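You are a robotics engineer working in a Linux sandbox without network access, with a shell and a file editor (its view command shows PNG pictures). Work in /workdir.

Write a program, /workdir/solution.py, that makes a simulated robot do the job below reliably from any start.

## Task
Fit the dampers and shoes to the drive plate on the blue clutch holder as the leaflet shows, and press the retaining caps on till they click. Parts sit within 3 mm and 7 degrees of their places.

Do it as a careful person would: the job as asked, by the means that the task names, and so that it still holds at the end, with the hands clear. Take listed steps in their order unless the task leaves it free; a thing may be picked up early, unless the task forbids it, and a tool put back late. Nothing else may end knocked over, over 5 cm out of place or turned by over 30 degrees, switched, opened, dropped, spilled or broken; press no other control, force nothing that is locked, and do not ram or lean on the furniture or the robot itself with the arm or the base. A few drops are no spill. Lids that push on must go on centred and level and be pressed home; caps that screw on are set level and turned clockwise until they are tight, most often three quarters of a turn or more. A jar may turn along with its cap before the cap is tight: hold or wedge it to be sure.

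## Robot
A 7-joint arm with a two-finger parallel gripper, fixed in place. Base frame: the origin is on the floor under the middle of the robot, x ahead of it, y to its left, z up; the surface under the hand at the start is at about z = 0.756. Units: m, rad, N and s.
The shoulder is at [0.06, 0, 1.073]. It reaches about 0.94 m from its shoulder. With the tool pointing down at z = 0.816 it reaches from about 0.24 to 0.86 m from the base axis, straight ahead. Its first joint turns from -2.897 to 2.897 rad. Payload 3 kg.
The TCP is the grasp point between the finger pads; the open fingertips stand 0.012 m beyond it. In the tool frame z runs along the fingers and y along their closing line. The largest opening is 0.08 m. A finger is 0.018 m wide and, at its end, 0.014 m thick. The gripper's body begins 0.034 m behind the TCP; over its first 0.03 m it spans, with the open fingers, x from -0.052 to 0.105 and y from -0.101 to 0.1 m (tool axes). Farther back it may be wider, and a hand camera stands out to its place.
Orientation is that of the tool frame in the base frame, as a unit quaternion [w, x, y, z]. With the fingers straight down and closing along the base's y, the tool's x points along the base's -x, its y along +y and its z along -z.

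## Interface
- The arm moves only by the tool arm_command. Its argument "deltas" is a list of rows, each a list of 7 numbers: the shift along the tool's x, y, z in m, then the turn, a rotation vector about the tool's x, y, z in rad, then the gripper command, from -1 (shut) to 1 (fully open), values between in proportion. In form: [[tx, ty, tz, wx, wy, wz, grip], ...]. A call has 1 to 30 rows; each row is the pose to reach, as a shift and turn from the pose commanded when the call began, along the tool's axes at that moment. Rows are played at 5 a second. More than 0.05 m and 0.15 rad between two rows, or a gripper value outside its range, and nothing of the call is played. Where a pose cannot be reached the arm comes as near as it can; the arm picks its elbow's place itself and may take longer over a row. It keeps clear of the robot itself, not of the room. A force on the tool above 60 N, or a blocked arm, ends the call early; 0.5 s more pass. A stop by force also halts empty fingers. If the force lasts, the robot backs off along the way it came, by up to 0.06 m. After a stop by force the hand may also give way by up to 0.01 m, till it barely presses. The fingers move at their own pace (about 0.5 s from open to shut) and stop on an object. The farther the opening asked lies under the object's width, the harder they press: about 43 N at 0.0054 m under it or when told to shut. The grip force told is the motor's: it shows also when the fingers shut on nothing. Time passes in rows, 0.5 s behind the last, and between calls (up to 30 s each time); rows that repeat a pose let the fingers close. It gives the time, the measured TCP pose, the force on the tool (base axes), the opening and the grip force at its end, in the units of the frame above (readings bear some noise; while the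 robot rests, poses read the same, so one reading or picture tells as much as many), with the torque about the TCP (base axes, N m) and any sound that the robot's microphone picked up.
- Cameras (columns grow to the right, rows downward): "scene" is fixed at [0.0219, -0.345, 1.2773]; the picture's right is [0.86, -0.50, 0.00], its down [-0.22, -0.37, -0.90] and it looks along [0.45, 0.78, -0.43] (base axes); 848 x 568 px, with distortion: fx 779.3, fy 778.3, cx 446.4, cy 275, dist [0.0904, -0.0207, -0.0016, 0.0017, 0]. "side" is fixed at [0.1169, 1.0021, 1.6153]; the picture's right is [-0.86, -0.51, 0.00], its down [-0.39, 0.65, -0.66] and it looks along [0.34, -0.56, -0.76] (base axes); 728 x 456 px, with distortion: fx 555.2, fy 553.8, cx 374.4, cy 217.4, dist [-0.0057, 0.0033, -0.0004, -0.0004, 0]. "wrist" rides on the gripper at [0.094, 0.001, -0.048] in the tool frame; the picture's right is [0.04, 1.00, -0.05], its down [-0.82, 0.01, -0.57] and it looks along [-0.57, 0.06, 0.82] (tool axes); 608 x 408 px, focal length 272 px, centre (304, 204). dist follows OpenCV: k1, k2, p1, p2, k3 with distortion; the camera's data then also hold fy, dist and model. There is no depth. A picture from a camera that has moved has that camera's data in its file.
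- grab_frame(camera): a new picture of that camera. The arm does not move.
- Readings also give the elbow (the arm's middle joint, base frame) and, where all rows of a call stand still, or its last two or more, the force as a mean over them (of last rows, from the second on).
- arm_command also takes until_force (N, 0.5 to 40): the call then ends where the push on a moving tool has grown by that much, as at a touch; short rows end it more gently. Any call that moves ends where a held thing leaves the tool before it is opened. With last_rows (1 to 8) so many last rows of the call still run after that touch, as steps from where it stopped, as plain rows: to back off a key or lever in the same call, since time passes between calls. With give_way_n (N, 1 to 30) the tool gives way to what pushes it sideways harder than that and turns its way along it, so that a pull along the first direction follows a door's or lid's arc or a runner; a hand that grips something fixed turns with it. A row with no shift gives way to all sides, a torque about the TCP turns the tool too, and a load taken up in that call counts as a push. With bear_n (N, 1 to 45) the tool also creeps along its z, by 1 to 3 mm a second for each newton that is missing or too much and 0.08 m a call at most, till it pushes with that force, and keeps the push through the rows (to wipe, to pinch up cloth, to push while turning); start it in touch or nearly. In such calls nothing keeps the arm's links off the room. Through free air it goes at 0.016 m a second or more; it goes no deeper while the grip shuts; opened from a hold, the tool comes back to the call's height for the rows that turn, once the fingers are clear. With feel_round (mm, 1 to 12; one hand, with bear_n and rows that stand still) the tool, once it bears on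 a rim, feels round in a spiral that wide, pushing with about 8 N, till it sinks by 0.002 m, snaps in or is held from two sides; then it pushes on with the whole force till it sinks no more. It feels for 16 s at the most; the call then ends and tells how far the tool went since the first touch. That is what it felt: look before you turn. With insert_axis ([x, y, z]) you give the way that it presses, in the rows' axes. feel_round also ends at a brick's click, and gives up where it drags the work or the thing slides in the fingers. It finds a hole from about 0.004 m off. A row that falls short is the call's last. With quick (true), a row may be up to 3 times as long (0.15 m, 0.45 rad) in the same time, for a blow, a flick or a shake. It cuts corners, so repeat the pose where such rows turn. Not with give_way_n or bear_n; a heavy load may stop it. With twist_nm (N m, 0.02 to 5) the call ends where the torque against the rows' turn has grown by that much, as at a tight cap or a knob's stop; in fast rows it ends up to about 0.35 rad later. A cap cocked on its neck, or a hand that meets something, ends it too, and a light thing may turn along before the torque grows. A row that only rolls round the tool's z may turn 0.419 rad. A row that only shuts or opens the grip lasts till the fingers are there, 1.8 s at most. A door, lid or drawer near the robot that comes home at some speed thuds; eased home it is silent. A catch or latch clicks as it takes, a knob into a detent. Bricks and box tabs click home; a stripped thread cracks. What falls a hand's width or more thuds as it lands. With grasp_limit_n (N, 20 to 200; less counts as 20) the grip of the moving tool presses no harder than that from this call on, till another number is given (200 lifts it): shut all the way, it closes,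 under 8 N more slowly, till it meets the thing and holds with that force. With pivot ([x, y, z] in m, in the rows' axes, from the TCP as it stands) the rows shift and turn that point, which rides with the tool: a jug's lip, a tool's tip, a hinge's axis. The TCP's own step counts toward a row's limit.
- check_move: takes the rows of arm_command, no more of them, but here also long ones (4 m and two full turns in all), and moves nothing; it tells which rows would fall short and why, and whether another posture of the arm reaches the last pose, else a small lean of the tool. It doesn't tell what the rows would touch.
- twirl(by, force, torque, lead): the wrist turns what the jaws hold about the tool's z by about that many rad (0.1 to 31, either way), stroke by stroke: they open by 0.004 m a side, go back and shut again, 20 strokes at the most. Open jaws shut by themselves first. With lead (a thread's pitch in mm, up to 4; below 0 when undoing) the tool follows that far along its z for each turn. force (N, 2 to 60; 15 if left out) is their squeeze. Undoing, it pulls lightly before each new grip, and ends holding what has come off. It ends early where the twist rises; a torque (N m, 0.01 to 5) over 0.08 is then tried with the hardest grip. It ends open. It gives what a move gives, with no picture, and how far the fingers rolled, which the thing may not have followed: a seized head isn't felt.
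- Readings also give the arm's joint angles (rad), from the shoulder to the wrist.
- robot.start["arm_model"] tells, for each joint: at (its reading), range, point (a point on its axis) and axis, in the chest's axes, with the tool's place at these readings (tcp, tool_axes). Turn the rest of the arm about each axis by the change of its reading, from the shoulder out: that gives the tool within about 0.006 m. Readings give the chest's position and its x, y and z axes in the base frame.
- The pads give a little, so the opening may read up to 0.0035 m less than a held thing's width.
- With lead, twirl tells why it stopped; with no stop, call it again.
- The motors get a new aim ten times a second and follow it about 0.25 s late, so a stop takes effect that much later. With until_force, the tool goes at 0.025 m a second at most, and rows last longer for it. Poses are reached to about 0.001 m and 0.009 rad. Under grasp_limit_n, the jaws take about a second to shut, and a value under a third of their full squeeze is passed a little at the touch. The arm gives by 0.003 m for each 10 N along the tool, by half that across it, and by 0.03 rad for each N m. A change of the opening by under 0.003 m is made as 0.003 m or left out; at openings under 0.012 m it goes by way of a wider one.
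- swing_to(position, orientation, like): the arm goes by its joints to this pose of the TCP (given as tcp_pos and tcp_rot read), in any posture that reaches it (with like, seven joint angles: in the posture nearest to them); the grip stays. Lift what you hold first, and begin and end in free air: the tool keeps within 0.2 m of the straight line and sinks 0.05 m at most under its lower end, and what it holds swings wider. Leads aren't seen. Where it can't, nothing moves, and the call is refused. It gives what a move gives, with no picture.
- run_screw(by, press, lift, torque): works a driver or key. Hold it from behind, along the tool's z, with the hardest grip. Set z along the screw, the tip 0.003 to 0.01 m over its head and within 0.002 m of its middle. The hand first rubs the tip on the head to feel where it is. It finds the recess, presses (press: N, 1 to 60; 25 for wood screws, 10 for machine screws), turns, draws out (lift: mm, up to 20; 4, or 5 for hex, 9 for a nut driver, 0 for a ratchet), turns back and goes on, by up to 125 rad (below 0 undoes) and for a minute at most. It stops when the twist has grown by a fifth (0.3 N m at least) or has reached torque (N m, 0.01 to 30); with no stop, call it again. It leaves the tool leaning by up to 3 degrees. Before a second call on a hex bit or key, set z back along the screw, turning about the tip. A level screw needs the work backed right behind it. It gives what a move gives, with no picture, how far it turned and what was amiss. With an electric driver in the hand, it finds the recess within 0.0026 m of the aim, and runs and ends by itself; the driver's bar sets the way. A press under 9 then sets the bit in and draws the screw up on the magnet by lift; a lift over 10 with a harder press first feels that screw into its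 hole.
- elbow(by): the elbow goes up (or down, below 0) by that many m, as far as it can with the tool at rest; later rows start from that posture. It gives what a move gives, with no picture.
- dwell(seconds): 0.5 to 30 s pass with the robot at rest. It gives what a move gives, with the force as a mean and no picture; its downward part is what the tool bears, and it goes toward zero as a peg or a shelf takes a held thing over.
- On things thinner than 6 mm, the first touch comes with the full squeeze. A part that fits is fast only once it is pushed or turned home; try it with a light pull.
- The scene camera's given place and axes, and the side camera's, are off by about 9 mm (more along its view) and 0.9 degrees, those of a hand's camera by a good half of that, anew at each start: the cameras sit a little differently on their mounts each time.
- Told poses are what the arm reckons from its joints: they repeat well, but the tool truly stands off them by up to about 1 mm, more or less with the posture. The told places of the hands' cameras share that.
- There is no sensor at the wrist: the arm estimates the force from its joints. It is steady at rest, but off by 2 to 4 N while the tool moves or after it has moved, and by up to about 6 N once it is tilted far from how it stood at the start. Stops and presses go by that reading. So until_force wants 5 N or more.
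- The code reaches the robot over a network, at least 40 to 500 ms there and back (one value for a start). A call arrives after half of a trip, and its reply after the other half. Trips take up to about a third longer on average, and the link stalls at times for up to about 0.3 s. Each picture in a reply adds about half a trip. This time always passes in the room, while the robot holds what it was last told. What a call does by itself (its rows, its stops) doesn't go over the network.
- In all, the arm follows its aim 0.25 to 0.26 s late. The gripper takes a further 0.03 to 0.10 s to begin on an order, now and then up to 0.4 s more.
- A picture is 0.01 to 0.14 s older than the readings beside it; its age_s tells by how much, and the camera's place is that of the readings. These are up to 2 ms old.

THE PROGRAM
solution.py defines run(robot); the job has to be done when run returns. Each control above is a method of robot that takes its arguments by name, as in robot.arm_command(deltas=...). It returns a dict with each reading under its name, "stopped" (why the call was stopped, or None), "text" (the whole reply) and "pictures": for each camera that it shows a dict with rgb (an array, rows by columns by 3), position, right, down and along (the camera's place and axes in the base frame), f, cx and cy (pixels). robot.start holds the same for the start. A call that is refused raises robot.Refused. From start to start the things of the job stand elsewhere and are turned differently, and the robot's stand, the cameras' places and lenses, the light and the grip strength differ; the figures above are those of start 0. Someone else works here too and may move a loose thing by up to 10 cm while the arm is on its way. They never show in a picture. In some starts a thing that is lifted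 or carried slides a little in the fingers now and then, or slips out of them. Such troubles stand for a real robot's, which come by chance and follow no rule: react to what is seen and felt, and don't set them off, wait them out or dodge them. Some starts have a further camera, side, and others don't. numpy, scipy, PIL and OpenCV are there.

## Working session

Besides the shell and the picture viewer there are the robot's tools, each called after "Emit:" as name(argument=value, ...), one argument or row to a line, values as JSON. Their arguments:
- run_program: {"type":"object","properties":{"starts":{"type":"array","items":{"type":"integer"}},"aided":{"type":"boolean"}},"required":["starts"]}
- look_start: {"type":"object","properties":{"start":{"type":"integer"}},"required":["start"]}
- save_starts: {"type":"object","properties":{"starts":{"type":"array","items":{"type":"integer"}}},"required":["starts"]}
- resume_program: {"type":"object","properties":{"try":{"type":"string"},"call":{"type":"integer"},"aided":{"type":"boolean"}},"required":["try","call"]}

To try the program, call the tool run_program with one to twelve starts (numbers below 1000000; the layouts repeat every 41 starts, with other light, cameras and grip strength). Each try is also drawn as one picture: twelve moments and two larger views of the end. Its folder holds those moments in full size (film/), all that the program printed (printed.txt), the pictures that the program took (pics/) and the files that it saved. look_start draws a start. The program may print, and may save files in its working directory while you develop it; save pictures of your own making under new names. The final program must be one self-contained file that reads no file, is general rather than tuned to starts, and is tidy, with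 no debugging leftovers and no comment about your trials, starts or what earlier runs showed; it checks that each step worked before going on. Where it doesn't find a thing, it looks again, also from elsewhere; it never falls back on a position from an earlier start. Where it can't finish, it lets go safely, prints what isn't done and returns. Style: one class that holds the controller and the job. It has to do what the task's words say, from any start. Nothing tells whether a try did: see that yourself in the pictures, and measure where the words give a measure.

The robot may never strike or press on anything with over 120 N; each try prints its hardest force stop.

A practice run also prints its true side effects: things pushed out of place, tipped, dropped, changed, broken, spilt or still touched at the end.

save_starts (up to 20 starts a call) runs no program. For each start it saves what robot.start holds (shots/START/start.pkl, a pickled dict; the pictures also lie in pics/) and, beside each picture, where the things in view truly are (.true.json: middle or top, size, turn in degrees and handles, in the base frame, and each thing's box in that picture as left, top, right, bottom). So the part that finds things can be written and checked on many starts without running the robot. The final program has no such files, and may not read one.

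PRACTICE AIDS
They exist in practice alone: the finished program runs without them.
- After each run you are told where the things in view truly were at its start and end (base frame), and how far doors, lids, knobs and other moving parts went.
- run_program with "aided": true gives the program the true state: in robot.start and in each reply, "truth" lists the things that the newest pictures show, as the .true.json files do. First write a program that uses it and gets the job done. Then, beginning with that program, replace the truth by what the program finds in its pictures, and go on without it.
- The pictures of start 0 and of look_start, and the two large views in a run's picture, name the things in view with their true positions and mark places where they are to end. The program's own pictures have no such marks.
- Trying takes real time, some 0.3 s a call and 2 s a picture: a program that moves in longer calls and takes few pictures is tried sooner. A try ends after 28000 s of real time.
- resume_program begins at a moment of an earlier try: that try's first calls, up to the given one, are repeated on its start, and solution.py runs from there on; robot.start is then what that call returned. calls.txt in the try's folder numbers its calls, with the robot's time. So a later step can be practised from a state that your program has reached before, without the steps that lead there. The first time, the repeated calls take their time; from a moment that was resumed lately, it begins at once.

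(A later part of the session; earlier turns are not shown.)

Emit:
run_program(
  starts=[0,2,4,5,6,8,11,12,13,15,19,20],
  aided=true,
)

```text
start 0: the program ran to its end; ended at 83 s after 69 calls; force stops 0; side effects: none; picture: runs/010_start0/film.png
truly, at the start (base frame, m): clutch holder middle [0.424, 0.302, 0.788], turned -172.0 degrees; rubber damper middle [0.434, 0.124, 0.773], turned 129.0 degrees; clutch shoe middle [0.34, 0.517, 0.774], turned -133.0 degrees; rubber damper middle [0.403, 0.172, 0.773], turned -38.0 degrees; clutch shoe middle [0.428, 0.512, 0.774], turned -25.0 degrees; rubber damper middle [0.477, 0.105, 0.773], turned 145.0 degrees; clutch shoe middle [0.548, 0.45, 0.764], turned -46.0 degrees; retaining cap middle [0.511, 0.096, 0.772], turned 33.0 degrees; retaining cap middle [0.557, 0.128, 0.772], turned -115.0 degrees; retaining cap middle [0.592, 0.127, 0.762], turned -138.0 degrees; damper board middle [0.483, 0.151, 0.762], turned -77.0 degrees; broken clip middle [0.603, 0.35, 0.758], turned -93.0 degrees
truly, at the end (base frame, m): clutch holder middle [0.424, 0.302, 0.788], turned -172.0 degrees; rubber damper middle [0.434, 0.124, 0.773], turned 129.0 degrees; clutch shoe middle [0.34, 0.517, 0.774], turned -133.0 degrees; rubber damper middle [0.403, 0.172, 0.773], turned -38.0 degrees; clutch shoe middle [0.428, 0.512, 0.774], turned -25.0 degrees; rubber damper middle [0.477, 0.105, 0.773], turned 145.0 degrees; clutch shoe middle [0.548, 0.45, 0.764], turned -46.0 degrees; retaining cap middle [0.511, 0.096, 0.772], turned 33.0 degrees; retaining cap middle [0.557, 0.128, 0.772], turned -115.0 degrees; retaining cap middle [0.592, 0.127, 0.762], turned -138.0 degrees; shoe board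 middle [0.416, 0.51, 0.762], turned -84.0 degrees; clutch leaflet middle [0.653, 0.737, 0.883], turned -77.0 degrees; broken clip middle [0.603, 0.35, 0.758], turned -93.0 degrees; damper board middle [0.483, 0.151, 0.762], turned -77.0 degrees; 16 mm bolt middle [0.835, 0.481, 0.763], turned -42.0 degrees

start 2: the program ran to its end; ended at 86 s after 69 calls; force stops 0; side effects: none; picture: runs/010_start2/film.png
truly, at the start (base frame, m): clutch holder middle [0.367, 0.501, 0.799], turned 128.0 degrees; rubber damper middle [0.523, 0.461, 0.781], turned -19.0 degrees; clutch shoe middle [0.239, 0.606, 0.783], turned 78.0 degrees; rubber damper middle [0.526, 0.528, 0.771], turned 69.0 degrees; clutch shoe middle [0.312, 0.68, 0.783], turned 129.0 degrees; rubber damper middle [0.561, 0.413, 0.781], turned -21.0 degrees; clutch shoe middle [0.316, 0.773, 0.783], turned -168.0 degrees; retaining cap middle [0.456, 0.386, 0.78], turned -143.0 degrees; retaining cap middle [0.545, 0.514, 0.78], turned -68.0 degrees; retaining cap middle [0.49, 0.505, 0.77], turned 146.0 degrees
truly, at the end (base frame, m): clutch holder middle [0.367, 0.501, 0.799], turned 128.0 degrees; rubber damper middle [0.523, 0.461, 0.781], turned -19.0 degrees; clutch shoe middle [0.239, 0.606, 0.783], turned 78.0 degrees; rubber damper middle [0.526, 0.528, 0.771], turned 69.0 degrees; clutch shoe middle [0.312, 0.68, 0.783], turned 129.0 degrees; rubber damper middle [0.561, 0.413, 0.781], turned -21.0 degrees; clutch shoe middle [0.316, 0.773, 0.783], turned -168.0 degrees; retaining cap middle [0.456, 0.386, 0.78], turned -143.0 degrees; retaining cap middle [0.545, 0.514, 0.78], turned -68.0 degrees; retaining cap middle [0.49, 0.505, 0.77], turned 146.0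 degrees; shoe board middle [0.268, 0.708, 0.769], turned -25.0 degrees; clutch leaflet middle [0.306, 1.022, 0.897], turned -44.0 degrees; broken clip middle [0.555, 0.631, 0.766], turned -47.0 degrees; 16 mm bolt middle [0.595, 0.908, 0.771], turned -9.0 degrees; snap ring middle [0.656, 0.799, 0.805], turned 4.0 degrees; ring gear middle [0.656, 0.799, 0.796], turned 4.0 degrees

start 4: the program ran to its end; ended at 81 s after 69 calls; force stops 0; side effects: none; picture: runs/010_start4/film.png
truly, at the start (base frame, m): clutch holder middle [0.246, 0.446, 0.788], turned 179.0 degrees; rubber damper middle [0.418, 0.395, 0.761], turned 85.0 degrees; clutch shoe middle [0.219, 0.708, 0.773], turned 133.0 degrees; rubber damper middle [0.37, 0.222, 0.771], turned -101.0 degrees; clutch shoe middle [0.14, 0.626, 0.773], turned -62.0 degrees; rubber damper middle [0.391, 0.272, 0.771], turned 179.0 degrees; clutch shoe middle [0.231, 0.64, 0.773], turned 41.0 degrees; retaining cap middle [0.282, 0.337, 0.76], turned 11.0 degrees; retaining cap middle [0.335, 0.264, 0.77], turned -72.0 degrees; retaining cap middle [0.389, 0.35, 0.77], turned 40.0 degrees; damper board middle [0.369, 0.293, 0.76], turned -49.0 degrees; broken clip middle [0.472, 0.511, 0.756], turned -11.0 degrees; shoe board middle [0.141, 0.65, 0.76], turned -59.0 degrees
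truly, at the end (base frame, m): clutch holder middle [0.246, 0.446, 0.788], turned 179.0 degrees; rubber damper middle [0.418, 0.395, 0.761], turned 85.0 degrees; clutch shoe middle [0.219, 0.708, 0.773], turned 133.0 degrees; rubber damper middle [0.37, 0.222, 0.771], turned -101.0 degrees; clutch shoe middle [0.14, 0.626, 0.773], turned -62.0 degrees; rubber damper middle [0.391, 0.272, 0.771], turned 179.0 degrees; clutch shoe middle [0.231, 0.64, 0.773], turned 41.0 degrees; retaining cap middle [0.282, 0.337, 0.76], turned 11.0 degrees; retaining cap middle [0.335, 0.264, 0.77], turned -72.0 degrees; retaining cap middle [0.389, 0.35, 0.77], turned 40.0 degrees; shoe board middle [0.141, 0.65, 0.76], turned -59.0 degrees; clutch leaflet middle [0.275, 0.979, 0.893], turned -51.0 degrees; broken clip middle [0.472, 0.511, 0.756], turned -11.0 degrees; 16 mm bolt middle [0.545, 0.792, 0.761], turned -17.0 degrees; 12 mm bolt middle [0.561, 0.784, 0.761], turned -62.0 degrees; snap ring middle [0.589, 0.683, 0.794], turned -4.0 degrees

start 5: the program ran to its end; ended at 81 s after 69 calls; force stops 0; side effects: none; picture: runs/010_start5/film.png
truly, at the start (base frame, m): clutch holder middle [0.247, 0.524, 0.794], turned -162.0 degrees; rubber damper middle [0.489, 0.57, 0.777], turned -165.0 degrees; clutch shoe middle [0.096, 0.488, 0.778], turned -156.0 degrees; rubber damper middle [0.43, 0.631, 0.777], turned 109.0 degrees; clutch shoe middle [0.027, 0.676, 0.778], turned -44.0 degrees; rubber damper middle [0.365, 0.529, 0.767], turned 36.0 degrees; clutch shoe middle [0.128, 0.689, 0.775], turned -19.0 degrees; retaining cap middle [0.442, 0.554, 0.776], turned 140.0 degrees; retaining cap middle [0.469, 0.573, 0.776], turned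 -136.0 degrees; retaining cap middle [0.443, 0.664, 0.776], turned -131.0 degrees; damper board middle [0.453, 0.597, 0.765], turned -7.0 degrees; broken clip middle [0.319, 0.737, 0.762], turned -138.0 degrees
truly, at the end (base frame, m): clutch holder middle [0.247, 0.524, 0.794], turned -162.0 degrees; rubber damper middle [0.489, 0.57, 0.777], turned -165.0 degrees; clutch shoe middle [0.096, 0.488, 0.778], turned -156.0 degrees; rubber damper middle [0.43, 0.631, 0.777], turned 109.0 degrees; clutch shoe middle [0.027, 0.676, 0.778], turned -44.0 degrees; rubber damper middle [0.365, 0.529, 0.767], turned 36.0 degrees; clutch shoe middle [0.128, 0.689, 0.775], turned -19.0 degrees; retaining cap middle [0.442, 0.554, 0.776], turned 140.0 degrees; retaining cap middle [0.469, 0.573, 0.776], turned -136.0 degrees; retaining cap middle [0.443, 0.664, 0.776], turned -131.0 degrees; shoe board middle [0.054, 0.591, 0.765], turned 2.0 degrees; broken clip middle [0.319, 0.737, 0.762], turned -138.0 degrees; clutch leaflet middle [-0.162, 0.873, 0.903], turned 3.0 degrees; damper board middle [0.453, 0.597, 0.765], turned -7.0 degrees

start 6: the program ran to its end; ended at 97 s after 69 calls; force stops 0; side effects: none; picture: runs/010_start6/film.png
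truly, at the start (base frame, m): clutch holder middle [0.328, 0.4, 0.794], turned 106.0 degrees; rubber damper middle [0.459, 0.36, 0.779], turned -51.0 degrees; clutch shoe middle [0.155, 0.496, 0.78], turned -71.0 degrees; rubber damper middle [0.458, 0.218, 0.769], turned -112.0 degrees; clutch shoe middle [0.252, 0.55, 0.78], turned -46.0 degrees; rubber damper middle [0.446, 0.321, 0.779], turned 11.0 degrees; clutch shoe middle [0.262, 0.677, 0.776], turned 132.0 degrees; retaining cap middle [0.477, 0.385, 0.778], turned -169.0 degrees; retaining cap middle [0.544, 0.367, 0.778], turned 40.0 degrees; retaining cap middle [0.419, 0.317, 0.778], turned 87.0 degrees
truly, at the end (base frame, m): clutch holder middle [0.328, 0.4, 0.794], turned 106.0 degrees; rubber damper middle [0.459, 0.36, 0.779], turned -51.0 degrees; clutch shoe middle [0.155, 0.496, 0.78], turned -71.0 degrees; rubber damper middle [0.458, 0.218, 0.769], turned -112.0 degrees; clutch shoe middle [0.252, 0.55, 0.78], turned -46.0 degrees; rubber damper middle [0.446, 0.321, 0.779], turned 11.0 degrees; clutch shoe middle [0.262, 0.677, 0.776], turned 132.0 degrees; retaining cap middle [0.477, 0.385, 0.778], turned -169.0 degrees; retaining cap middle [0.544, 0.367, 0.778], turned 40.0 degrees; retaining cap middle [0.419, 0.317, 0.778], turned 87.0 degrees; clutch leaflet middle [0.267, 0.898, 0.887], turned -41.0 degrees; shoe board middle [0.247, 0.537, 0.768], turned -49.0 degrees; 16 mm bolt middle [0.557, 0.788, 0.769], turned -6.0 degrees; guide pin middle [0.553, 0.82, 0.77], turned -37.0 degrees; 12 mm bolt middle [0.569, 0.801, 0.769], turned 29.0 degrees; 12 mm bolt middle [0.574, 0.784, 0.769], turned -51.0 degrees

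start 8: the program ran to its end; ended at 84 s after 69 calls; force stops 0; side effects: none; picture: runs/010_start8/film.png
truly, at the start (base frame, m): clutch holder middle [0.485, 0.019, 0.801], turned -85.0 degrees; rubber damper middle [0.404, -0.173, 0.786], turned 139.0 degrees; clutch shoe middle [0.482, 0.225, 0.786], turned 47.0 degrees; rubber damper middle [0.416, -0.189, 0.786], turned 61.0 degrees; clutch shoe middle [0.537, 0.174, 0.786], turned 80.0 degrees; rubber damper middle [0.579, -0.154, 0.775], turned 168.0 degrees; clutch shoe middle [0.636, 0.147, 0.786], turned -79.0 degrees; retaining cap middle [0.521, -0.101, 0.774], turned 2.0 degrees; retaining cap middle [0.465, -0.172, 0.785], turned -5.0 degrees; retaining cap middle [0.421, -0.067, 0.774], turned -108.0 degrees; shoe board middle [0.558, 0.175, 0.773], turned -113.0 degrees; broken clip middle [0.641, -0.028, 0.77], turned -101.0 degrees
truly, at the end (base frame, m): clutch holder middle [0.485, 0.019, 0.801], turned -85.0 degrees; rubber damper middle [0.404, -0.173, 0.786], turned 139.0 degrees; clutch shoe middle [0.482, 0.225, 0.786], turned 47.0 degrees; rubber damper middle [0.416, -0.189, 0.786], turned 61.0 degrees; clutch shoe middle [0.537, 0.174, 0.786], turned 80.0 degrees; rubber damper middle [0.579, -0.154, 0.775], turned 168.0 degrees; clutch shoe middle [0.636, 0.147, 0.786], turned -79.0 degrees; retaining cap middle [0.521, -0.101, 0.774], turned 2.0 degrees; retaining cap middle [0.465, -0.172, 0.785], turned -5.0 degrees; retaining cap middle [0.421, -0.067, 0.774], turned -108.0 degrees; shoe board middle [0.558, 0.175, 0.773], turned -113.0 degrees; broken clip middle [0.641, -0.028, 0.77], turned -101.0 degrees; clutch leaflet middle [0.917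, 0.361, 0.905], turned -106.0 degrees; 16 mm bolt middle [0.932, 0.03, 0.774], turned -65.0 degrees; 12 mm bolt middle [0.938, 0.014, 0.775], turned -110.0 degrees; 12 mm bolt middle [0.949, 0.026, 0.775], turned -30.0 degrees

start 11: the program ran to its end; ended at 70 s after 63 calls; force stops 0; side effects: none; picture: runs/010_start11/film.png
truly, at the start (base frame, m): clutch holder middle [0.275, 0.517, 0.799], turned -100.0 degrees; rubber damper middle [0.447, 0.4, 0.785], turned 4.0 degrees; clutch shoe middle [0.106, 0.477, 0.782], turned 171.0 degrees; rubber damper middle [0.386, 0.349, 0.785], turned -77.0 degrees; clutch shoe middle [0.182, 0.611, 0.785], turned 40.0 degrees; rubber damper middle [0.379, 0.403, 0.785], turned -36.0 degrees; clutch shoe middle [0.135, 0.694, 0.785], turned -70.0 degrees; retaining cap middle [0.408, 0.432, 0.784], turned -158.0 degrees; retaining cap middle [0.378, 0.462, 0.784], turned 18.0 degrees; retaining cap middle [0.343, 0.414, 0.784], turned 10.0 degrees; damper board middle [0.366, 0.389, 0.773], turned -36.0 degrees; shoe board middle [0.146, 0.598, 0.773], turned -25.0 degrees; broken clip middle [0.34, 0.641, 0.77], turned 21.0 degrees
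truly, at the end (base frame, m): clutch holder middle [0.275, 0.517, 0.799], turned -100.0 degrees; rubber damper middle [0.447, 0.4, 0.785], turned 4.0 degrees; clutch shoe middle [0.106, 0.477, 0.782], turned 171.0 degrees; rubber damper middle [0.386, 0.349, 0.785], turned -77.0 degrees; clutch shoe middle [0.182, 0.611, 0.785], turned 40.0 degrees; rubber damper middle [0.379, 0.403, 0.785], turned -36.0 degrees; clutch shoe middle [0.135, 0.694, 0.785], turned -70.0 degrees; retaining cap middle [0.408, 0.432, 0.784], turned -158.0 degrees; retaining cap middle [0.378, 0.462, 0.784], turned 18.0 degrees; retaining cap middle [0.343, 0.414, 0.784], turned 10.0 degrees; shoe board middle [0.146, 0.598, 0.773], turned -25.0 degrees; broken clip middle [0.34, 0.641, 0.77], turned 21.0 degrees; damper board middle [0.366, 0.389, 0.773], turned -36.0 degrees

start 12: the program ran to its end; ended at 79 s after 69 calls; force stops 0; side effects: none; picture: runs/010_start12/film.png
truly, at the start (base frame, m): clutch holder middle [0.273, 0.622, 0.783], turned 143.0 degrees; rubber damper middle [0.408, 0.515, 0.769], turned -60.0 degrees; clutch shoe middle [0.137, 0.652, 0.77], turned -105.0 degrees; rubber damper middle [0.303, 0.49, 0.759], turned -40.0 degrees; clutch shoe middle [0.054, 0.704, 0.77], turned -144.0 degrees; rubber damper middle [0.356, 0.495, 0.769], turned -114.0 degrees; clutch shoe middle [0.081, 0.841, 0.77], turned 12.0 degrees; retaining cap middle [0.433, 0.502, 0.768], turned -55.0 degrees; retaining cap middle [0.418, 0.556, 0.768], turned -145.0 degrees; retaining cap middle [0.423, 0.627, 0.768], turned -64.0 degrees; shoe board middle [0.12, 0.774, 0.758], turned -23.0 degrees
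truly, at the end (base frame, m): clutch holder middle [0.273, 0.622, 0.783], turned 143.0 degrees; rubber damper middle [0.408, 0.515, 0.769], turned -60.0 degrees; clutch shoe middle [0.137, 0.652, 0.77], turned -105.0 degrees; rubber damper middle [0.303, 0.49, 0.759], turned -40.0 degrees; clutch shoe middle [0.054, 0.704, 0.77], turned -144.0 degrees; rubber damper middle [0.356, 0.495, 0.769], turned -114.0 degrees; clutch shoe middle [0.081, 0.841, 0.77], turned 12.0 degrees; retaining cap middle [0.433, 0.502, 0.768], turned -55.0 degrees; retaining cap middle [0.418, 0.556, 0.768], turned -145.0 degrees; retaining cap middle [0.423, 0.627, 0.768], turned -64.0 degrees; shoe board middle [0.12, 0.774, 0.758], turned -23.0 degrees; clutch leaflet middle [0.141, 1.088, 0.885], turned -41.0 degrees; broken clip middle [0.392, 0.762, 0.754], turned 4.0 degrees

start 13: the program ran to its end; ended at 77 s after 69 calls; force stops 0; side effects: none; picture: runs/010_start13/film.png
truly, at the start (base frame, m): clutch holder middle [0.338, 0.602, 0.797], turned -47.0 degrees; rubber damper middle [0.529, 0.461, 0.78], turned 4.0 degrees; clutch shoe middle [0.174, 0.776, 0.782], turned -109.0 degrees; rubber damper middle [0.597, 0.493, 0.78], turned 1.0 degrees; clutch shoe middle [0.272, 0.818, 0.782], turned -5.0 degrees; rubber damper middle [0.514, 0.592, 0.771], turned -94.0 degrees; clutch shoe middle [0.237, 0.7, 0.782], turned -90.0 degrees; retaining cap middle [0.401, 0.521, 0.769], turned -62.0 degrees; retaining cap middle [0.523, 0.53, 0.779], turned -65.0 degrees; retaining cap middle [0.484, 0.454, 0.779], turned 23.0 degrees; damper board middle [0.519, 0.479, 0.768], turned -44.0 degrees
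truly, at the end (base frame, m): clutch holder middle [0.338, 0.602, 0.797], turned -47.0 degrees; rubber damper middle [0.529, 0.461, 0.78], turned 4.0 degrees; clutch shoe middle [0.174, 0.776, 0.782], turned -109.0 degrees; rubber damper middle [0.597, 0.493, 0.78], turned 1.0 degrees; clutch shoe middle [0.272, 0.818, 0.782], turned -5.0 degrees; rubber damper middle [0.514, 0.592, 0.771], turned -94.0 degrees; clutch shoe middle [0.237, 0.7, 0.782], turned -90.0 degrees; retaining cap middle [0.401, 0.521, 0.769], turned -62.0 degrees; retaining cap middle [0.523, 0.53, 0.779], turned -65.0 degrees; retaining cap middle [0.484, 0.454, 0.779], turned 23.0 degrees; shoe board middle [0.251, 0.817, 0.769], turned -37.0 degrees; broken clip middle [0.512, 0.747, 0.765], turned -56.0 degrees; clutch leaflet middle [0.34, 1.135, 0.893], turned -48.0 degrees; 16 mm bolt middle [0.614, 0.985, 0.77], turned -13.0 degrees

start 15: the program ran to its end; ended at 76 s after 57 calls; force stops 0; side effects: none; picture: runs/010_start15/film.png
truly, at the start (base frame, m): clutch holder middle [0.35, 0.376, 0.788], turned -9.0 degrees; rubber damper middle [0.521, 0.265, 0.771], turned 122.0 degrees; clutch shoe middle [0.209, 0.49, 0.772], turned 146.0 degrees; rubber damper middle [0.514, 0.319, 0.771], turned 126.0 degrees; clutch shoe middle [0.165, 0.564, 0.772], turned 55.0 degrees; rubber damper middle [0.508, 0.235, 0.771], turned 137.0 degrees; clutch shoe middle [0.339, 0.554, 0.772], turned 145.0 degrees; retaining cap middle [0.537, 0.257, 0.77], turned 162.0 degrees; retaining cap middle [0.391, 0.261, 0.77], turned -155.0 degrees; retaining cap middle [0.483, 0.262, 0.77], turned -49.0 degrees; shoe board middle [0.265, 0.57, 0.759], turned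 -62.0 degrees
truly, at the end (base frame, m): clutch holder middle [0.35, 0.376, 0.788], turned -9.0 degrees; rubber damper middle [0.521, 0.265, 0.771], turned 122.0 degrees; clutch shoe middle [0.209, 0.49, 0.772], turned 146.0 degrees; rubber damper middle [0.514, 0.319, 0.771], turned 126.0 degrees; clutch shoe middle [0.165, 0.564, 0.772], turned 55.0 degrees; rubber damper middle [0.508, 0.235, 0.771], turned 137.0 degrees; clutch shoe middle [0.339, 0.554, 0.772], turned 145.0 degrees; retaining cap middle [0.537, 0.257, 0.77], turned 162.0 degrees; retaining cap middle [0.391, 0.261, 0.77], turned -155.0 degrees; retaining cap middle [0.483, 0.262, 0.77], turned -49.0 degrees; shoe board middle [0.265, 0.57, 0.759], turned -62.0 degrees; broken clip middle [0.514, 0.459, 0.756], turned 88.0 degrees; clutch leaflet middle [0.333, 0.901, 0.894], turned -50.0 degrees; 16 mm bolt middle [0.604, 0.739, 0.761], turned -14.0 degrees; snap ring middle [0.653, 0.632, 0.793], turned -1.0 degrees; ring gear middle [0.653, 0.632, 0.784], turned -1.0 degrees

start 19: the program ran to its end; ended at 101 s after 75 calls; force stops 0; side effects: none; picture: runs/010_start19/film.png
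truly, at the start (base frame, m): clutch holder middle [0.293, 0.469, 0.796], turned 176.0 degrees; rubber damper middle [0.478, 0.294, 0.771], turned 43.0 degrees; clutch shoe middle [0.124, 0.623, 0.782], turned -97.0 degrees; rubber damper middle [0.434, 0.356, 0.78], turned -1.0 degrees; clutch shoe middle [0.206, 0.653, 0.782], turned 17.0 degrees; rubber damper middle [0.314, 0.326, 0.771], turned 47.0 degrees; clutch shoe middle [0.348, 0.639, 0.772], turned 27.0 degrees; retaining cap middle [0.418, 0.283, 0.779], turned 30.0 degrees; retaining cap middle [0.509, 0.312, 0.77], turned -48.0 degrees; retaining cap middle [0.454, 0.422, 0.779], turned -91.0 degrees
truly, at the end (base frame, m): clutch holder middle [0.293, 0.469, 0.796], turned 176.0 degrees; rubber damper middle [0.478, 0.294, 0.771], turned 43.0 degrees; clutch shoe middle [0.124, 0.623, 0.782], turned -97.0 degrees; rubber damper middle [0.434, 0.356, 0.78], turned -1.0 degrees; clutch shoe middle [0.206, 0.653, 0.782], turned 17.0 degrees; rubber damper middle [0.314, 0.326, 0.771], turned 47.0 degrees; clutch shoe middle [0.348, 0.639, 0.772], turned 27.0 degrees; retaining cap middle [0.418, 0.283, 0.779], turned 30.0 degrees; retaining cap middle [0.509, 0.312, 0.77], turned -48.0 degrees; retaining cap middle [0.454, 0.422, 0.779], turned -91.0 degrees; shoe board middle [0.218, 0.66, 0.769], turned -33.0 degrees; clutch leaflet middle [0.319, 0.957, 0.894], turned -52.0 degrees; broken clip middle [0.471, 0.551, 0.766], turned -50.0 degrees; 16 mm bolt middle [0.591, 0.803, 0.771], turned -16.0 degrees

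start 20: the program ran to its end; ended at 77 s after 69 calls; force stops 0; side effects: none; picture: runs/010_start20/film.png
truly, at the start (base frame, m): clutch holder middle [0.33, 0.495, 0.783], turned -131.0 degrees; rubber damper middle [0.424, 0.37, 0.768], turned -51.0 degrees; clutch shoe middle [0.064, 0.548, 0.769], turned 167.0 degrees; rubber damper middle [0.487, 0.428, 0.758], turned -72.0 degrees; clutch shoe middle [0.163, 0.521, 0.769], turned -116.0 degrees; rubber damper middle [0.356, 0.356, 0.768], turned -115.0 degrees; clutch shoe middle [0.15, 0.712, 0.769], turned 43.0 degrees; retaining cap middle [0.393, 0.407, 0.767], turned -72.0 degrees; retaining cap middle [0.336, 0.385, 0.767], turned -93.0 degrees; retaining cap middle [0.326, 0.321, 0.759], turned -42.0 degrees; damper board middle [0.403, 0.378, 0.757], turned -45.0 degrees; shoe board middle [0.154, 0.612, 0.757], turned -40.0 degrees; broken clip middle [0.429, 0.598, 0.753], turned 173.0 degrees
truly, at the end (base frame, m): clutch holder middle [0.33, 0.495, 0.783], turned -131.0 degrees; rubber damper middle [0.424, 0.37, 0.768], turned -51.0 degrees; clutch shoe middle [0.064, 0.548, 0.769], turned 167.0 degrees; rubber damper middle [0.487, 0.428, 0.758], turned -72.0 degrees; clutch shoe middle [0.163, 0.521, 0.769], turned -116.0 degrees; rubber damper middle [0.356, 0.356, 0.768], turned -115.0 degrees; clutch shoe middle [0.15, 0.712, 0.769], turned 43.0 degrees; retaining cap middle [0.393, 0.407, 0.767], turned -72.0 degrees; retaining cap middle [0.336, 0.385, 0.767], turned -93.0 degrees; retaining cap middle [0.326, 0.321, 0.759], turned -42.0 degrees; shoe board middle [0.154, 0.612, 0.757], turned -40.0 degrees; broken clip middle [0.429, 0.598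, 0.753], turned 173.0 degrees; damper board middle [0.403, 0.378, 0.757], turned -45.0 degrees; clutch leaflet middle [0.178, 0.941, 0.883], turned -39.0 degrees
```

Emit:
run_program(
  starts=[21,23,27,29,30,31,32,34,35,36,39,40],
  aided=true,
)

```text
start 21: the program ran to its end; ended at 80 s after 75 calls; force stops 0; side effects: none; picture: runs/011_start21/film.png
truly, at the start (base frame, m): clutch holder middle [0.457, 0.5, 0.798], turned -92.0 degrees; rubber damper middle [0.526, 0.399, 0.771], turned 31.0 degrees; clutch shoe middle [0.215, 0.556, 0.781], turned -160.0 degrees; rubber damper middle [0.394, 0.378, 0.771], turned 37.0 degrees; clutch shoe middle [0.142, 0.638, 0.779], turned -137.0 degrees; rubber damper middle [0.504, 0.287, 0.771], turned 162.0 degrees; clutch shoe middle [0.313, 0.732, 0.783], turned 141.0 degrees; retaining cap middle [0.442, 0.328, 0.781], turned -163.0 degrees; retaining cap middle [0.363, 0.303, 0.77], turned 73.0 degrees; retaining cap middle [0.49, 0.315, 0.781], turned 96.0 degrees; damper board middle [0.461, 0.341, 0.77], turned -56.0 degrees; broken clip middle [0.546, 0.548, 0.766], turned -56.0 degrees; rag middle [0.774, 0.289, 0.783], its own corners [[0.763, 0.295, 0.774], [0.804, 0.291, 0.765], [0.897, 0.391, 0.766], [0.676, 0.319, 0.77]], 45% lying open
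truly, at the end (base frame, m): clutch holder middle [0.457, 0.5, 0.798], turned -92.0 degrees; rubber damper middle [0.526, 0.399, 0.771], turned 31.0 degrees; clutch shoe middle [0.215, 0.556, 0.781], turned -160.0 degrees; rubber damper middle [0.394, 0.378, 0.771], turned 37.0 degrees; clutch shoe middle [0.142, 0.638, 0.779], turned -137.0 degrees; rubber damper middle [0.504, 0.287, 0.771], turned 162.0 degrees; clutch shoe middle [0.313, 0.732, 0.783], turned 141.0 degrees; retaining cap middle [0.442, 0.328, 0.781], turned -163.0 degrees; retaining cap middle [0.363, 0.303, 0.77], turned 73.0 degrees; retaining cap middle [0.49, 0.315, 0.781], turned 96.0 degrees; shoe board middle [0.265, 0.682, 0.77], turned -61.0 degrees; clutch leaflet middle [0.403, 0.969, 0.898], turned -56.0 degrees

start 23: the program ran to its end; ended at 89 s after 75 calls; force stops 0; side effects: none; picture: runs/011_start23/film.png
truly, at the start (base frame, m): clutch holder middle [0.405, 0.447, 0.79], turned -100.0 degrees; rubber damper middle [0.391, 0.339, 0.776], turned -136.0 degrees; clutch shoe middle [0.238, 0.586, 0.775], turned -102.0 degrees; rubber damper middle [0.528, 0.278, 0.765], turned 43.0 degrees; clutch shoe middle [0.328, 0.622, 0.777], turned -1.0 degrees; rubber damper middle [0.521, 0.405, 0.765], turned 142.0 degrees; clutch shoe middle [0.4, 0.679, 0.777], turned 110.0 degrees; retaining cap middle [0.416, 0.298, 0.775], turned 54.0 degrees; retaining cap middle [0.56, 0.356, 0.765], turned -18.0 degrees; retaining cap middle [0.466, 0.239, 0.765], turned -27.0 degrees; shoe board middle [0.351, 0.626, 0.764], turned -58.0 degrees; damper board middle [0.457, 0.319, 0.764], turned -60.0 degrees; broken clip middle [0.542, 0.492, 0.761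], turned -103.0 degrees
truly, at the end (base frame, m): clutch holder middle [0.405, 0.447, 0.79], turned -100.0 degrees; rubber damper middle [0.391, 0.339, 0.776], turned -136.0 degrees; clutch shoe middle [0.238, 0.586, 0.775], turned -102.0 degrees; rubber damper middle [0.528, 0.278, 0.765], turned 43.0 degrees; clutch shoe middle [0.328, 0.622, 0.777], turned -1.0 degrees; rubber damper middle [0.521, 0.405, 0.765], turned 142.0 degrees; clutch shoe middle [0.4, 0.679, 0.777], turned 110.0 degrees; retaining cap middle [0.416, 0.298, 0.775], turned 54.0 degrees; retaining cap middle [0.56, 0.356, 0.765], turned -18.0 degrees; retaining cap middle [0.466, 0.239, 0.765], turned -27.0 degrees; shoe board middle [0.351, 0.626, 0.764], turned -58.0 degrees; broken clip middle [0.542, 0.492, 0.761], turned -103.0 degrees; clutch leaflet middle [0.45, 0.957, 0.898], turned -61.0 degrees; damper board middle [0.457, 0.319, 0.764], turned -60.0 degrees

start 27: the program ran to its end; ended at 66 s after 57 calls; force stops 0; side effects: none; picture: runs/011_start27/film.png
truly, at the start (base frame, m): clutch holder middle [0.459, 0.191, 0.784], turned -46.0 degrees; rubber damper middle [0.608, 0.012, 0.767], turned -26.0 degrees; clutch shoe middle [0.321, 0.424, 0.768], turned 67.0 degrees; rubber damper middle [0.474, 0.091, 0.767], turned -117.0 degrees; clutch shoe middle [0.449, 0.383, 0.768], turned 137.0 degrees; rubber damper middle [0.604, 0.105, 0.767], turned 19.0 degrees; clutch shoe middle [0.494, 0.464, 0.768], turned -55.0 degrees; retaining cap middle [0.482, -0.005, 0.766], turned 121.0 degrees; retaining cap middle [0.544, 0.103, 0.766], turned 142.0 degrees; retaining cap middle [0.459, 0.075, 0.766], turned -89.0 degrees; shoe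 board middle [0.438, 0.398, 0.756], turned -77.0 degrees; broken clip middle [0.624, 0.217, 0.753], turned -75.0 degrees; damper board middle [0.537, 0.046, 0.756], turned -84.0 degrees
truly, at the end (base frame, m): clutch holder middle [0.459, 0.191, 0.784], turned -46.0 degrees; rubber damper middle [0.608, 0.012, 0.767], turned -26.0 degrees; clutch shoe middle [0.321, 0.424, 0.768], turned 67.0 degrees; rubber damper middle [0.474, 0.091, 0.767], turned -117.0 degrees; clutch shoe middle [0.449, 0.383, 0.768], turned 137.0 degrees; rubber damper middle [0.604, 0.105, 0.767], turned 19.0 degrees; clutch shoe middle [0.494, 0.464, 0.768], turned -55.0 degrees; retaining cap middle [0.482, -0.005, 0.766], turned 121.0 degrees; retaining cap middle [0.544, 0.103, 0.766], turned 142.0 degrees; retaining cap middle [0.459, 0.075, 0.766], turned -89.0 degrees; shoe board middle [0.438, 0.398, 0.756], turned -77.0 degrees; clutch leaflet middle [0.661, 0.654, 0.886], turned -75.0 degrees; broken clip middle [0.624, 0.217, 0.753], turned -75.0 degrees; damper board middle [0.537, 0.046, 0.756], turned -84.0 degrees; 16 mm bolt middle [0.851, 0.394, 0.757], turned -40.0 degrees

start 29: the program ran to its end; ended at 97 s after 75 calls; force stops 0; side effects: none; picture: runs/011_start29/film.png
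truly, at the start (base frame, m): clutch holder middle [0.648, 0.209, 0.801], turned 72.0 degrees; rubber damper middle [0.471, 0.082, 0.785], turned -111.0 degrees; clutch shoe middle [0.517, 0.405, 0.786], turned -27.0 degrees; rubber damper middle [0.496, 0.116, 0.774], turned -112.0 degrees; clutch shoe middle [0.616, 0.351, 0.786], turned -147.0 degrees; rubber damper middle [0.652, 0.001, 0.774], turned -99.0 degrees; clutch shoe middle [0.703, 0.429, 0.784], turned 51.0 degrees; retaining cap middle [0.578, 0.001, 0.784], turned -146.0 degrees; retaining cap middle [0.615, -0.027, 0.773], turned -43.0 degrees; retaining cap middle [0.56, 0.072, 0.784], turned -114.0 degrees; damper board middle [0.553, 0.046, 0.773], turned -79.0 degrees; rag middle [0.782, -0.191, 0.786], its own corners [[0.777, -0.18, 0.777], [0.807, -0.208, 0.768], [0.942, -0.188, 0.769], [0.724, -0.106, 0.773]], 45% lying open; broken clip middle [0.74, 0.136, 0.769], turned -95.0 degrees
truly, at the end (base frame, m): clutch holder middle [0.648, 0.209, 0.801], turned 72.0 degrees; rubber damper middle [0.471, 0.082, 0.785], turned -111.0 degrees; clutch shoe middle [0.517, 0.405, 0.786], turned -27.0 degrees; rubber damper middle [0.496, 0.116, 0.774], turned -112.0 degrees; clutch shoe middle [0.616, 0.351, 0.786], turned -147.0 degrees; rubber damper middle [0.652, 0.001, 0.774], turned -99.0 degrees; clutch shoe middle [0.703, 0.429, 0.784], turned 51.0 degrees; retaining cap middle [0.578, 0.001, 0.784], turned -146.0 degrees; retaining cap middle [0.615, -0.027, 0.773], turned -43.0 degrees; retaining cap middle [0.56, 0.072, 0.784], turned -114.0 degrees; shoe board middle [0.606, 0.367, 0.773], turned -100.0 degrees; clutch leaflet middle [0.893, 0.573, 0.9], turned -94.0 degrees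; 16 mm bolt middle [0.993, 0.279, 0.774], turned -59.0 degrees; broken clip middle [0.74, 0.136, 0.769], turned -95.0 degrees; guide pin middle [1.018, 0.302, 0.775], turned -90.0 degrees; 12 mm bolt middle [1.001, 0.262, 0.774], turned -104.0 degrees

start 30: the program ran to its end; ended at 86 s after 69 calls; force stops 0; side effects: none; picture: runs/011_start30/film.png
truly, at the start (base frame, m): clutch holder middle [0.142, 0.499, 0.782], turned 77.0 degrees; rubber damper middle [0.288, 0.39, 0.767], turned 34.0 degrees; clutch shoe middle [0.017, 0.567, 0.764], turned -29.0 degrees; rubber damper middle [0.344, 0.482, 0.767], turned 17.0 degrees; clutch shoe middle [0.104, 0.707, 0.767], turned -62.0 degrees; rubber damper middle [0.308, 0.455, 0.767], turned -124.0 degrees; clutch shoe middle [0.03, 0.766, 0.767], turned 21.0 degrees; retaining cap middle [0.238, 0.382, 0.766], turned -34.0 degrees; retaining cap middle [0.25, 0.442, 0.766], turned 177.0 degrees; retaining cap middle [0.391, 0.498, 0.755], turned 178.0 degrees; shoe board middle [0.003, 0.683, 0.755], turned -40.0 degrees; damper board middle [0.277, 0.437, 0.755], turned -22.0 degrees; broken clip middle [0.27, 0.679, 0.752], turned -61.0 degrees
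truly, at the end (base frame, m): clutch holder middle [0.172, 0.557, 0.782], turned 75.0 degrees; rubber damper middle [0.288, 0.39, 0.767], turned 34.0 degrees; clutch shoe middle [0.017, 0.567, 0.764], turned -29.0 degrees; rubber damper middle [0.344, 0.482, 0.767], turned 17.0 degrees; clutch shoe middle [0.104, 0.707, 0.767], turned -62.0 degrees; rubber damper middle [0.308, 0.455, 0.767], turned -124.0 degrees; clutch shoe middle [0.03, 0.766, 0.767], turned 21.0 degrees; retaining cap middle [0.238, 0.382, 0.766], turned -34.0 degrees; retaining cap middle [0.25, 0.442, 0.766], turned 177.0 degrees; retaining cap middle [0.391, 0.498, 0.755], turned 178.0 degrees; shoe board middle [0.003, 0.683, 0.755], turned -40.0 degrees; broken clip middle [0.27, 0.679, 0.752], turned -61.0 degrees; damper board middle [0.277, 0.437, 0.755], turned -22.0 degrees; clutch leaflet middle [-0.002, 1.032, 0.892], turned -31.0 degrees

start 31: the program ran to its end; ended at 90 s after 81 calls; force stops 0; side effects: none; picture: runs/011_start31/film.png
truly, at the start (base frame, m): clutch holder middle [0.58, 0.037, 0.797], turned 80.0 degrees; rubber damper middle [0.627, -0.093, 0.782], turned 152.0 degrees; clutch shoe middle [0.534, 0.302, 0.778], turned -50.0 degrees; rubber damper middle [0.536, -0.086, 0.782], turned -148.0 degrees; clutch shoe middle [0.642, 0.259, 0.784], turned 94.0 degrees; rubber damper middle [0.624, -0.175, 0.773], turned -53.0 degrees; clutch shoe middle [0.753, 0.204, 0.78], turned 115.0 degrees; retaining cap middle [0.67, -0.175, 0.772], turned 80.0 degrees; retaining cap middle [0.516, -0.165, 0.772], turned -80.0 degrees; retaining cap middle [0.586, -0.126, 0.781], turned -31.0 degrees; damper board middle [0.597, -0.095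, 0.771], turned -75.0 degrees
truly, at the end (base frame, m): clutch holder middle [0.58, 0.037, 0.797], turned 80.0 degrees; rubber damper middle [0.627, -0.093, 0.782], turned 152.0 degrees; clutch shoe middle [0.534, 0.302, 0.778], turned -50.0 degrees; rubber damper middle [0.536, -0.086, 0.782], turned -148.0 degrees; clutch shoe middle [0.642, 0.259, 0.784], turned 94.0 degrees; rubber damper middle [0.624, -0.175, 0.773], turned -53.0 degrees; clutch shoe middle [0.753, 0.204, 0.78], turned 115.0 degrees; retaining cap middle [0.67, -0.175, 0.772], turned 80.0 degrees; retaining cap middle [0.545, -0.234, 0.772], turned -83.0 degrees; retaining cap middle [0.586, -0.126, 0.781], turned -31.0 degrees; shoe board middle [0.646, 0.237, 0.772], turned -100.0 degrees; clutch leaflet middle [0.95, 0.43, 0.89], turned -93.0 degrees

start 32: the program ran to its end; ended at 76 s after 69 calls; force stops 0; side effects: none; picture: runs/011_start32/film.png
truly, at the start (base frame, m): clutch holder middle [0.524, 0.473, 0.801], turned 37.0 degrees; rubber damper middle [0.648, 0.294, 0.783], turned -40.0 degrees; clutch shoe middle [0.384, 0.479, 0.784], turned 49.0 degrees; rubber damper middle [0.585, 0.224, 0.783], turned -18.0 degrees; clutch shoe middle [0.324, 0.557, 0.784], turned -36.0 degrees; rubber damper middle [0.594, 0.366, 0.773], turned 168.0 degrees; clutch shoe middle [0.5, 0.637, 0.784], turned -116.0 degrees; retaining cap middle [0.677, 0.37, 0.772], turned -27.0 degrees; retaining cap middle [0.519, 0.304, 0.782], turned 120.0 degrees; retaining cap middle [0.588, 0.303, 0.782], turned -172.0 degrees; damper board middle [0.591, 0.27, 0.771], turned -71.0 degrees
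truly, at the end (base frame, m): clutch holder middle [0.524, 0.473, 0.801], turned 37.0 degrees; rubber damper middle [0.648, 0.294, 0.783], turned -40.0 degrees; clutch shoe middle [0.384, 0.479, 0.784], turned 49.0 degrees; rubber damper middle [0.585, 0.224, 0.783], turned -18.0 degrees; clutch shoe middle [0.324, 0.557, 0.784], turned -36.0 degrees; rubber damper middle [0.594, 0.366, 0.773], turned 168.0 degrees; clutch shoe middle [0.5, 0.637, 0.784], turned -116.0 degrees; retaining cap middle [0.677, 0.37, 0.772], turned -27.0 degrees; retaining cap middle [0.519, 0.304, 0.782], turned 120.0 degrees; retaining cap middle [0.588, 0.303, 0.782], turned -172.0 degrees; shoe board middle [0.438, 0.603, 0.771], turned -53.0 degrees; clutch leaflet middle [0.569, 0.918, 0.895], turned -61.0 degrees; broken clip middle [0.7, 0.474, 0.768], turned -71.0 degrees; 16 mm bolt middle [0.823, 0.726, 0.773], turned -25.0 degrees; 12 mm bolt middle [0.838, 0.735, 0.772], turned 10.0 degrees; 12 mm bolt middle [0.838, 0.717, 0.772], turned -70.0 degrees

start 34: the program ran to its end; ended at 81 s after 69 calls; force stops 0; side effects: none; picture: runs/011_start34/film.png
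truly, at the start (base frame, m): clutch holder middle [0.447, 0.3, 0.789], turned 149.0 degrees; rubber damper middle [0.504, 0.062, 0.774], turned -79.0 degrees; clutch shoe middle [0.391, 0.438, 0.776], turned 100.0 degrees; rubber damper middle [0.529, 0.18, 0.774], turned -98.0 degrees; clutch shoe middle [0.497, 0.45, 0.776], turned 16.0 degrees; rubber damper middle [0.575, 0.165, 0.774], turned -74.0 degrees; clutch shoe middle [0.556, 0.523, 0.776], turned 35.0 degrees; retaining cap middle [0.556, 0.125, 0.773], turned 60.0 degrees; retaining cap middle [0.616, 0.065, 0.764], turned -1.0 degrees; retaining cap middle [0.427, 0.131, 0.764], turned -161.0 degrees; shoe board middle [0.481, 0.452, 0.764], turned -83.0 degrees
truly, at the end (base frame, m): clutch holder middle [0.447, 0.3, 0.789], turned 149.0 degrees; rubber damper middle [0.504, 0.062, 0.774], turned -79.0 degrees; clutch shoe middle [0.391, 0.438, 0.776], turned 100.0 degrees; rubber damper middle [0.529, 0.18, 0.774], turned -98.0 degrees; clutch shoe middle [0.497, 0.45, 0.776], turned 16.0 degrees; rubber damper middle [0.575, 0.165, 0.774], turned -74.0 degrees; clutch shoe middle [0.556, 0.523, 0.776], turned 35.0 degrees; retaining cap middle [0.556, 0.125, 0.773], turned 60.0 degrees; retaining cap middle [0.616, 0.065, 0.764], turned -1.0 degrees; retaining cap middle [0.427, 0.131, 0.764], turned -161.0 degrees; shoe board middle [0.481, 0.452, 0.764], turned -83.0 degrees; broken clip middle [0.661, 0.264, 0.76], turned -120.0 degrees; clutch leaflet middle [0.733, 0.724, 0.897], turned -90.0 degrees; damper board middle [0.547, 0.141, 0.763], turned -62.0 degrees; 16 mm bolt middle [0.879, 0.425, 0.765], turned -46.0 degrees; 12 mm bolt middle [0.89, 0.412, 0.765], turned -91.0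 degrees

start 35: the program ran to its end; ended at 83 s after 63 calls; force stops 0; side effects: none; picture: runs/011_start35/film.png
truly, at the start (base frame, m): clutch holder middle [0.312, 0.553, 0.791], turned -129.0 degrees; rubber damper middle [0.528, 0.448, 0.774], turned 169.0 degrees; clutch shoe middle [0.147, 0.551, 0.776], turned -45.0 degrees; rubber damper middle [0.44, 0.54, 0.764], turned 53.0 degrees; clutch shoe middle [0.231, 0.626, 0.776], turned 131.0 degrees; rubber damper middle [0.525, 0.419, 0.774], turned -41.0 degrees; clutch shoe middle [0.169, 0.762, 0.776], turned -63.0 degrees; retaining cap middle [0.411, 0.455, 0.773], turned 65.0 degrees; retaining cap middle [0.498, 0.444, 0.773], turned -140.0 degrees; retaining cap middle [0.465, 0.406, 0.773], turned -142.0 degrees; shoe board middle [0.177, 0.646, 0.763], turned -29.0 degrees
truly, at the end (base frame, m): clutch holder middle [0.312, 0.553, 0.791], turned -129.0 degrees; rubber damper middle [0.528, 0.448, 0.774], turned 169.0 degrees; clutch shoe middle [0.147, 0.551, 0.776], turned -45.0 degrees; rubber damper middle [0.44, 0.54, 0.764], turned 53.0 degrees; clutch shoe middle [0.231, 0.626, 0.776], turned 131.0 degrees; rubber damper middle [0.525, 0.419, 0.774], turned -41.0 degrees; clutch shoe middle [0.169, 0.762, 0.776], turned -63.0 degrees; retaining cap middle [0.411, 0.455, 0.773], turned 65.0 degrees; retaining cap middle [0.498, 0.444, 0.773], turned -140.0 degrees; retaining cap middle [0.465, 0.406, 0.773], turned -142.0 degrees; shoe board middle [0.177, 0.646, 0.763], turned -29.0 degrees; broken clip middle [0.46, 0.661, 0.759], turned -37.0 degrees; clutch leaflet middle [0.204, 1.008, 0.88], turned -34.0 degrees; damper board middle [0.471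, 0.441, 0.762], turned -34.0 degrees; snap ring middle [0.554, 0.82, 0.801], turned 11.0 degrees; ring gear middle [0.554, 0.82, 0.791], turned 11.0 degrees

start 36: the program ran to its end; ended at 78 s after 63 calls; force stops 0; side effects: none; picture: runs/011_start36/film.png
truly, at the start (base frame, m): clutch holder middle [0.333, 0.59, 0.783], turned 123.0 degrees; rubber damper middle [0.44, 0.548, 0.768], turned -9.0 degrees; clutch shoe middle [0.123, 0.609, 0.769], turned -112.0 degrees; rubber damper middle [0.483, 0.499, 0.768], turned -140.0 degrees; clutch shoe middle [0.175, 0.684, 0.769], turned 17.0 degrees; rubber damper middle [0.452, 0.532, 0.768], turned 74.0 degrees; clutch shoe middle [0.249, 0.771, 0.769], turned 125.0 degrees; retaining cap middle [0.388, 0.506, 0.758], turned 9.0 degrees; retaining cap middle [0.49, 0.435, 0.768], turned -53.0 degrees; retaining cap middle [0.445, 0.403, 0.768], turned 119.0 degrees; damper board middle [0.472, 0.475, 0.758], turned -6.0 degrees
truly, at the end (base frame, m): clutch holder middle [0.333, 0.59, 0.783], turned 123.0 degrees; rubber damper middle [0.44, 0.548, 0.768], turned -9.0 degrees; clutch shoe middle [0.123, 0.609, 0.769], turned -112.0 degrees; rubber damper middle [0.483, 0.499, 0.768], turned -140.0 degrees; clutch shoe middle [0.175, 0.684, 0.769], turned 17.0 degrees; rubber damper middle [0.452, 0.532, 0.768], turned 74.0 degrees; clutch shoe middle [0.249, 0.771, 0.769], turned 125.0 degrees; retaining cap middle [0.388, 0.506, 0.758], turned 9.0 degrees; retaining cap middle [0.443, 0.463, 0.768], turned -54.0 degrees; retaining cap middle [0.445, 0.403, 0.768], turned 119.0 degrees; shoe board middle [0.196, 0.693, 0.758], turned -43.0 degrees; clutch leaflet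 middle [0.162, 1.052, 0.88], turned -30.0 degrees; 16 mm bolt middle [0.462, 0.955, 0.759], turned -2.0 degrees; broken clip middle [0.462, 0.656, 0.755], turned 3.0 degrees; 12 mm bolt middle [0.473, 0.968, 0.759], turned 33.0 degrees; 12 mm bolt middle [0.48, 0.952, 0.759], turned -47.0 degrees

start 39: the program ran to its end; ended at 81 s after 63 calls; force stops 0; side effects: none; picture: runs/011_start39/film.png
truly, at the start (base frame, m): clutch holder middle [0.408, 0.463, 0.787], turned 145.0 degrees; rubber damper middle [0.424, 0.301, 0.771], turned -150.0 degrees; clutch shoe middle [0.284, 0.551, 0.771], turned 120.0 degrees; rubber damper middle [0.5, 0.305, 0.771], turned -27.0 degrees; clutch shoe middle [0.25, 0.691, 0.773], turned 60.0 degrees; rubber damper middle [0.566, 0.335, 0.771], turned 41.0 degrees; clutch shoe middle [0.378, 0.775, 0.773], turned 115.0 degrees; retaining cap middle [0.457, 0.332, 0.77], turned 29.0 degrees; retaining cap middle [0.494, 0.355, 0.77], turned -87.0 degrees; retaining cap middle [0.459, 0.381, 0.77], turned 137.0 degrees; damper board middle [0.49, 0.342, 0.76], turned -52.0 degrees
truly, at the end (base frame, m): clutch holder middle [0.408, 0.463, 0.787], turned 145.0 degrees; rubber damper middle [0.424, 0.301, 0.771], turned -150.0 degrees; clutch shoe middle [0.284, 0.551, 0.771], turned 120.0 degrees; rubber damper middle [0.5, 0.305, 0.771], turned -27.0 degrees; clutch shoe middle [0.25, 0.691, 0.773], turned 60.0 degrees; rubber damper middle [0.566, 0.335, 0.771], turned 41.0 degrees; clutch shoe middle [0.378, 0.775, 0.773], turned 115.0 degrees; retaining cap middle [0.457, 0.332, 0.77], turned 29.0 degrees; retaining cap middle [0.494, 0.355, 0.77], turned -87.0 degrees; retaining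 cap middle [0.459, 0.381, 0.77], turned 137.0 degrees; shoe board middle [0.332, 0.677, 0.761], turned -43.0 degrees; broken clip middle [0.546, 0.579, 0.757], turned -84.0 degrees; damper board middle [0.49, 0.342, 0.76], turned -52.0 degrees

start 40: the program ran to its end; ended at 82 s after 69 calls; force stops 0; side effects: none; picture: runs/011_start40/film.png
truly, at the start (base frame, m): clutch holder middle [0.535, 0.429, 0.785], turned 129.0 degrees; rubber damper middle [0.566, 0.212, 0.771], turned 100.0 degrees; clutch shoe middle [0.494, 0.593, 0.771], turned 114.0 degrees; rubber damper middle [0.565, 0.341, 0.761], turned -50.0 degrees; clutch shoe middle [0.45, 0.511, 0.771], turned 94.0 degrees; rubber damper middle [0.558, 0.172, 0.761], turned 12.0 degrees; clutch shoe middle [0.459, 0.684, 0.771], turned -172.0 degrees; retaining cap middle [0.528, 0.157, 0.76], turned 84.0 degrees; retaining cap middle [0.632, 0.316, 0.77], turned -105.0 degrees; retaining cap middle [0.637, 0.285, 0.77], turned 95.0 degrees
truly, at the end (base frame, m): clutch holder middle [0.535, 0.429, 0.785], turned 129.0 degrees; rubber damper middle [0.566, 0.212, 0.771], turned 100.0 degrees; clutch shoe middle [0.494, 0.593, 0.771], turned 114.0 degrees; rubber damper middle [0.565, 0.341, 0.761], turned -50.0 degrees; clutch shoe middle [0.45, 0.511, 0.771], turned 94.0 degrees; rubber damper middle [0.558, 0.172, 0.761], turned 12.0 degrees; clutch shoe middle [0.459, 0.684, 0.771], turned -172.0 degrees; retaining cap middle [0.528, 0.157, 0.76], turned 84.0 degrees; retaining cap middle [0.632, 0.316, 0.77], turned -105.0 degrees; retaining cap middle [0.637, 0.285, 0.77], turned 95.0 degrees; shoe board middle [0.424, 0.568, 0.759], turned -52.0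 degrees; broken clip middle [0.678, 0.399, 0.757], turned -41.0 degrees; clutch leaflet middle [0.578, 0.9, 0.881], turned -59.0 degrees; damper board middle [0.589, 0.25, 0.76], turned -78.0 degrees; snap ring middle [0.813, 0.573, 0.794], turned -11.0 degrees; 16 mm bolt middle [0.784, 0.683, 0.761], turned -24.0 degrees
```

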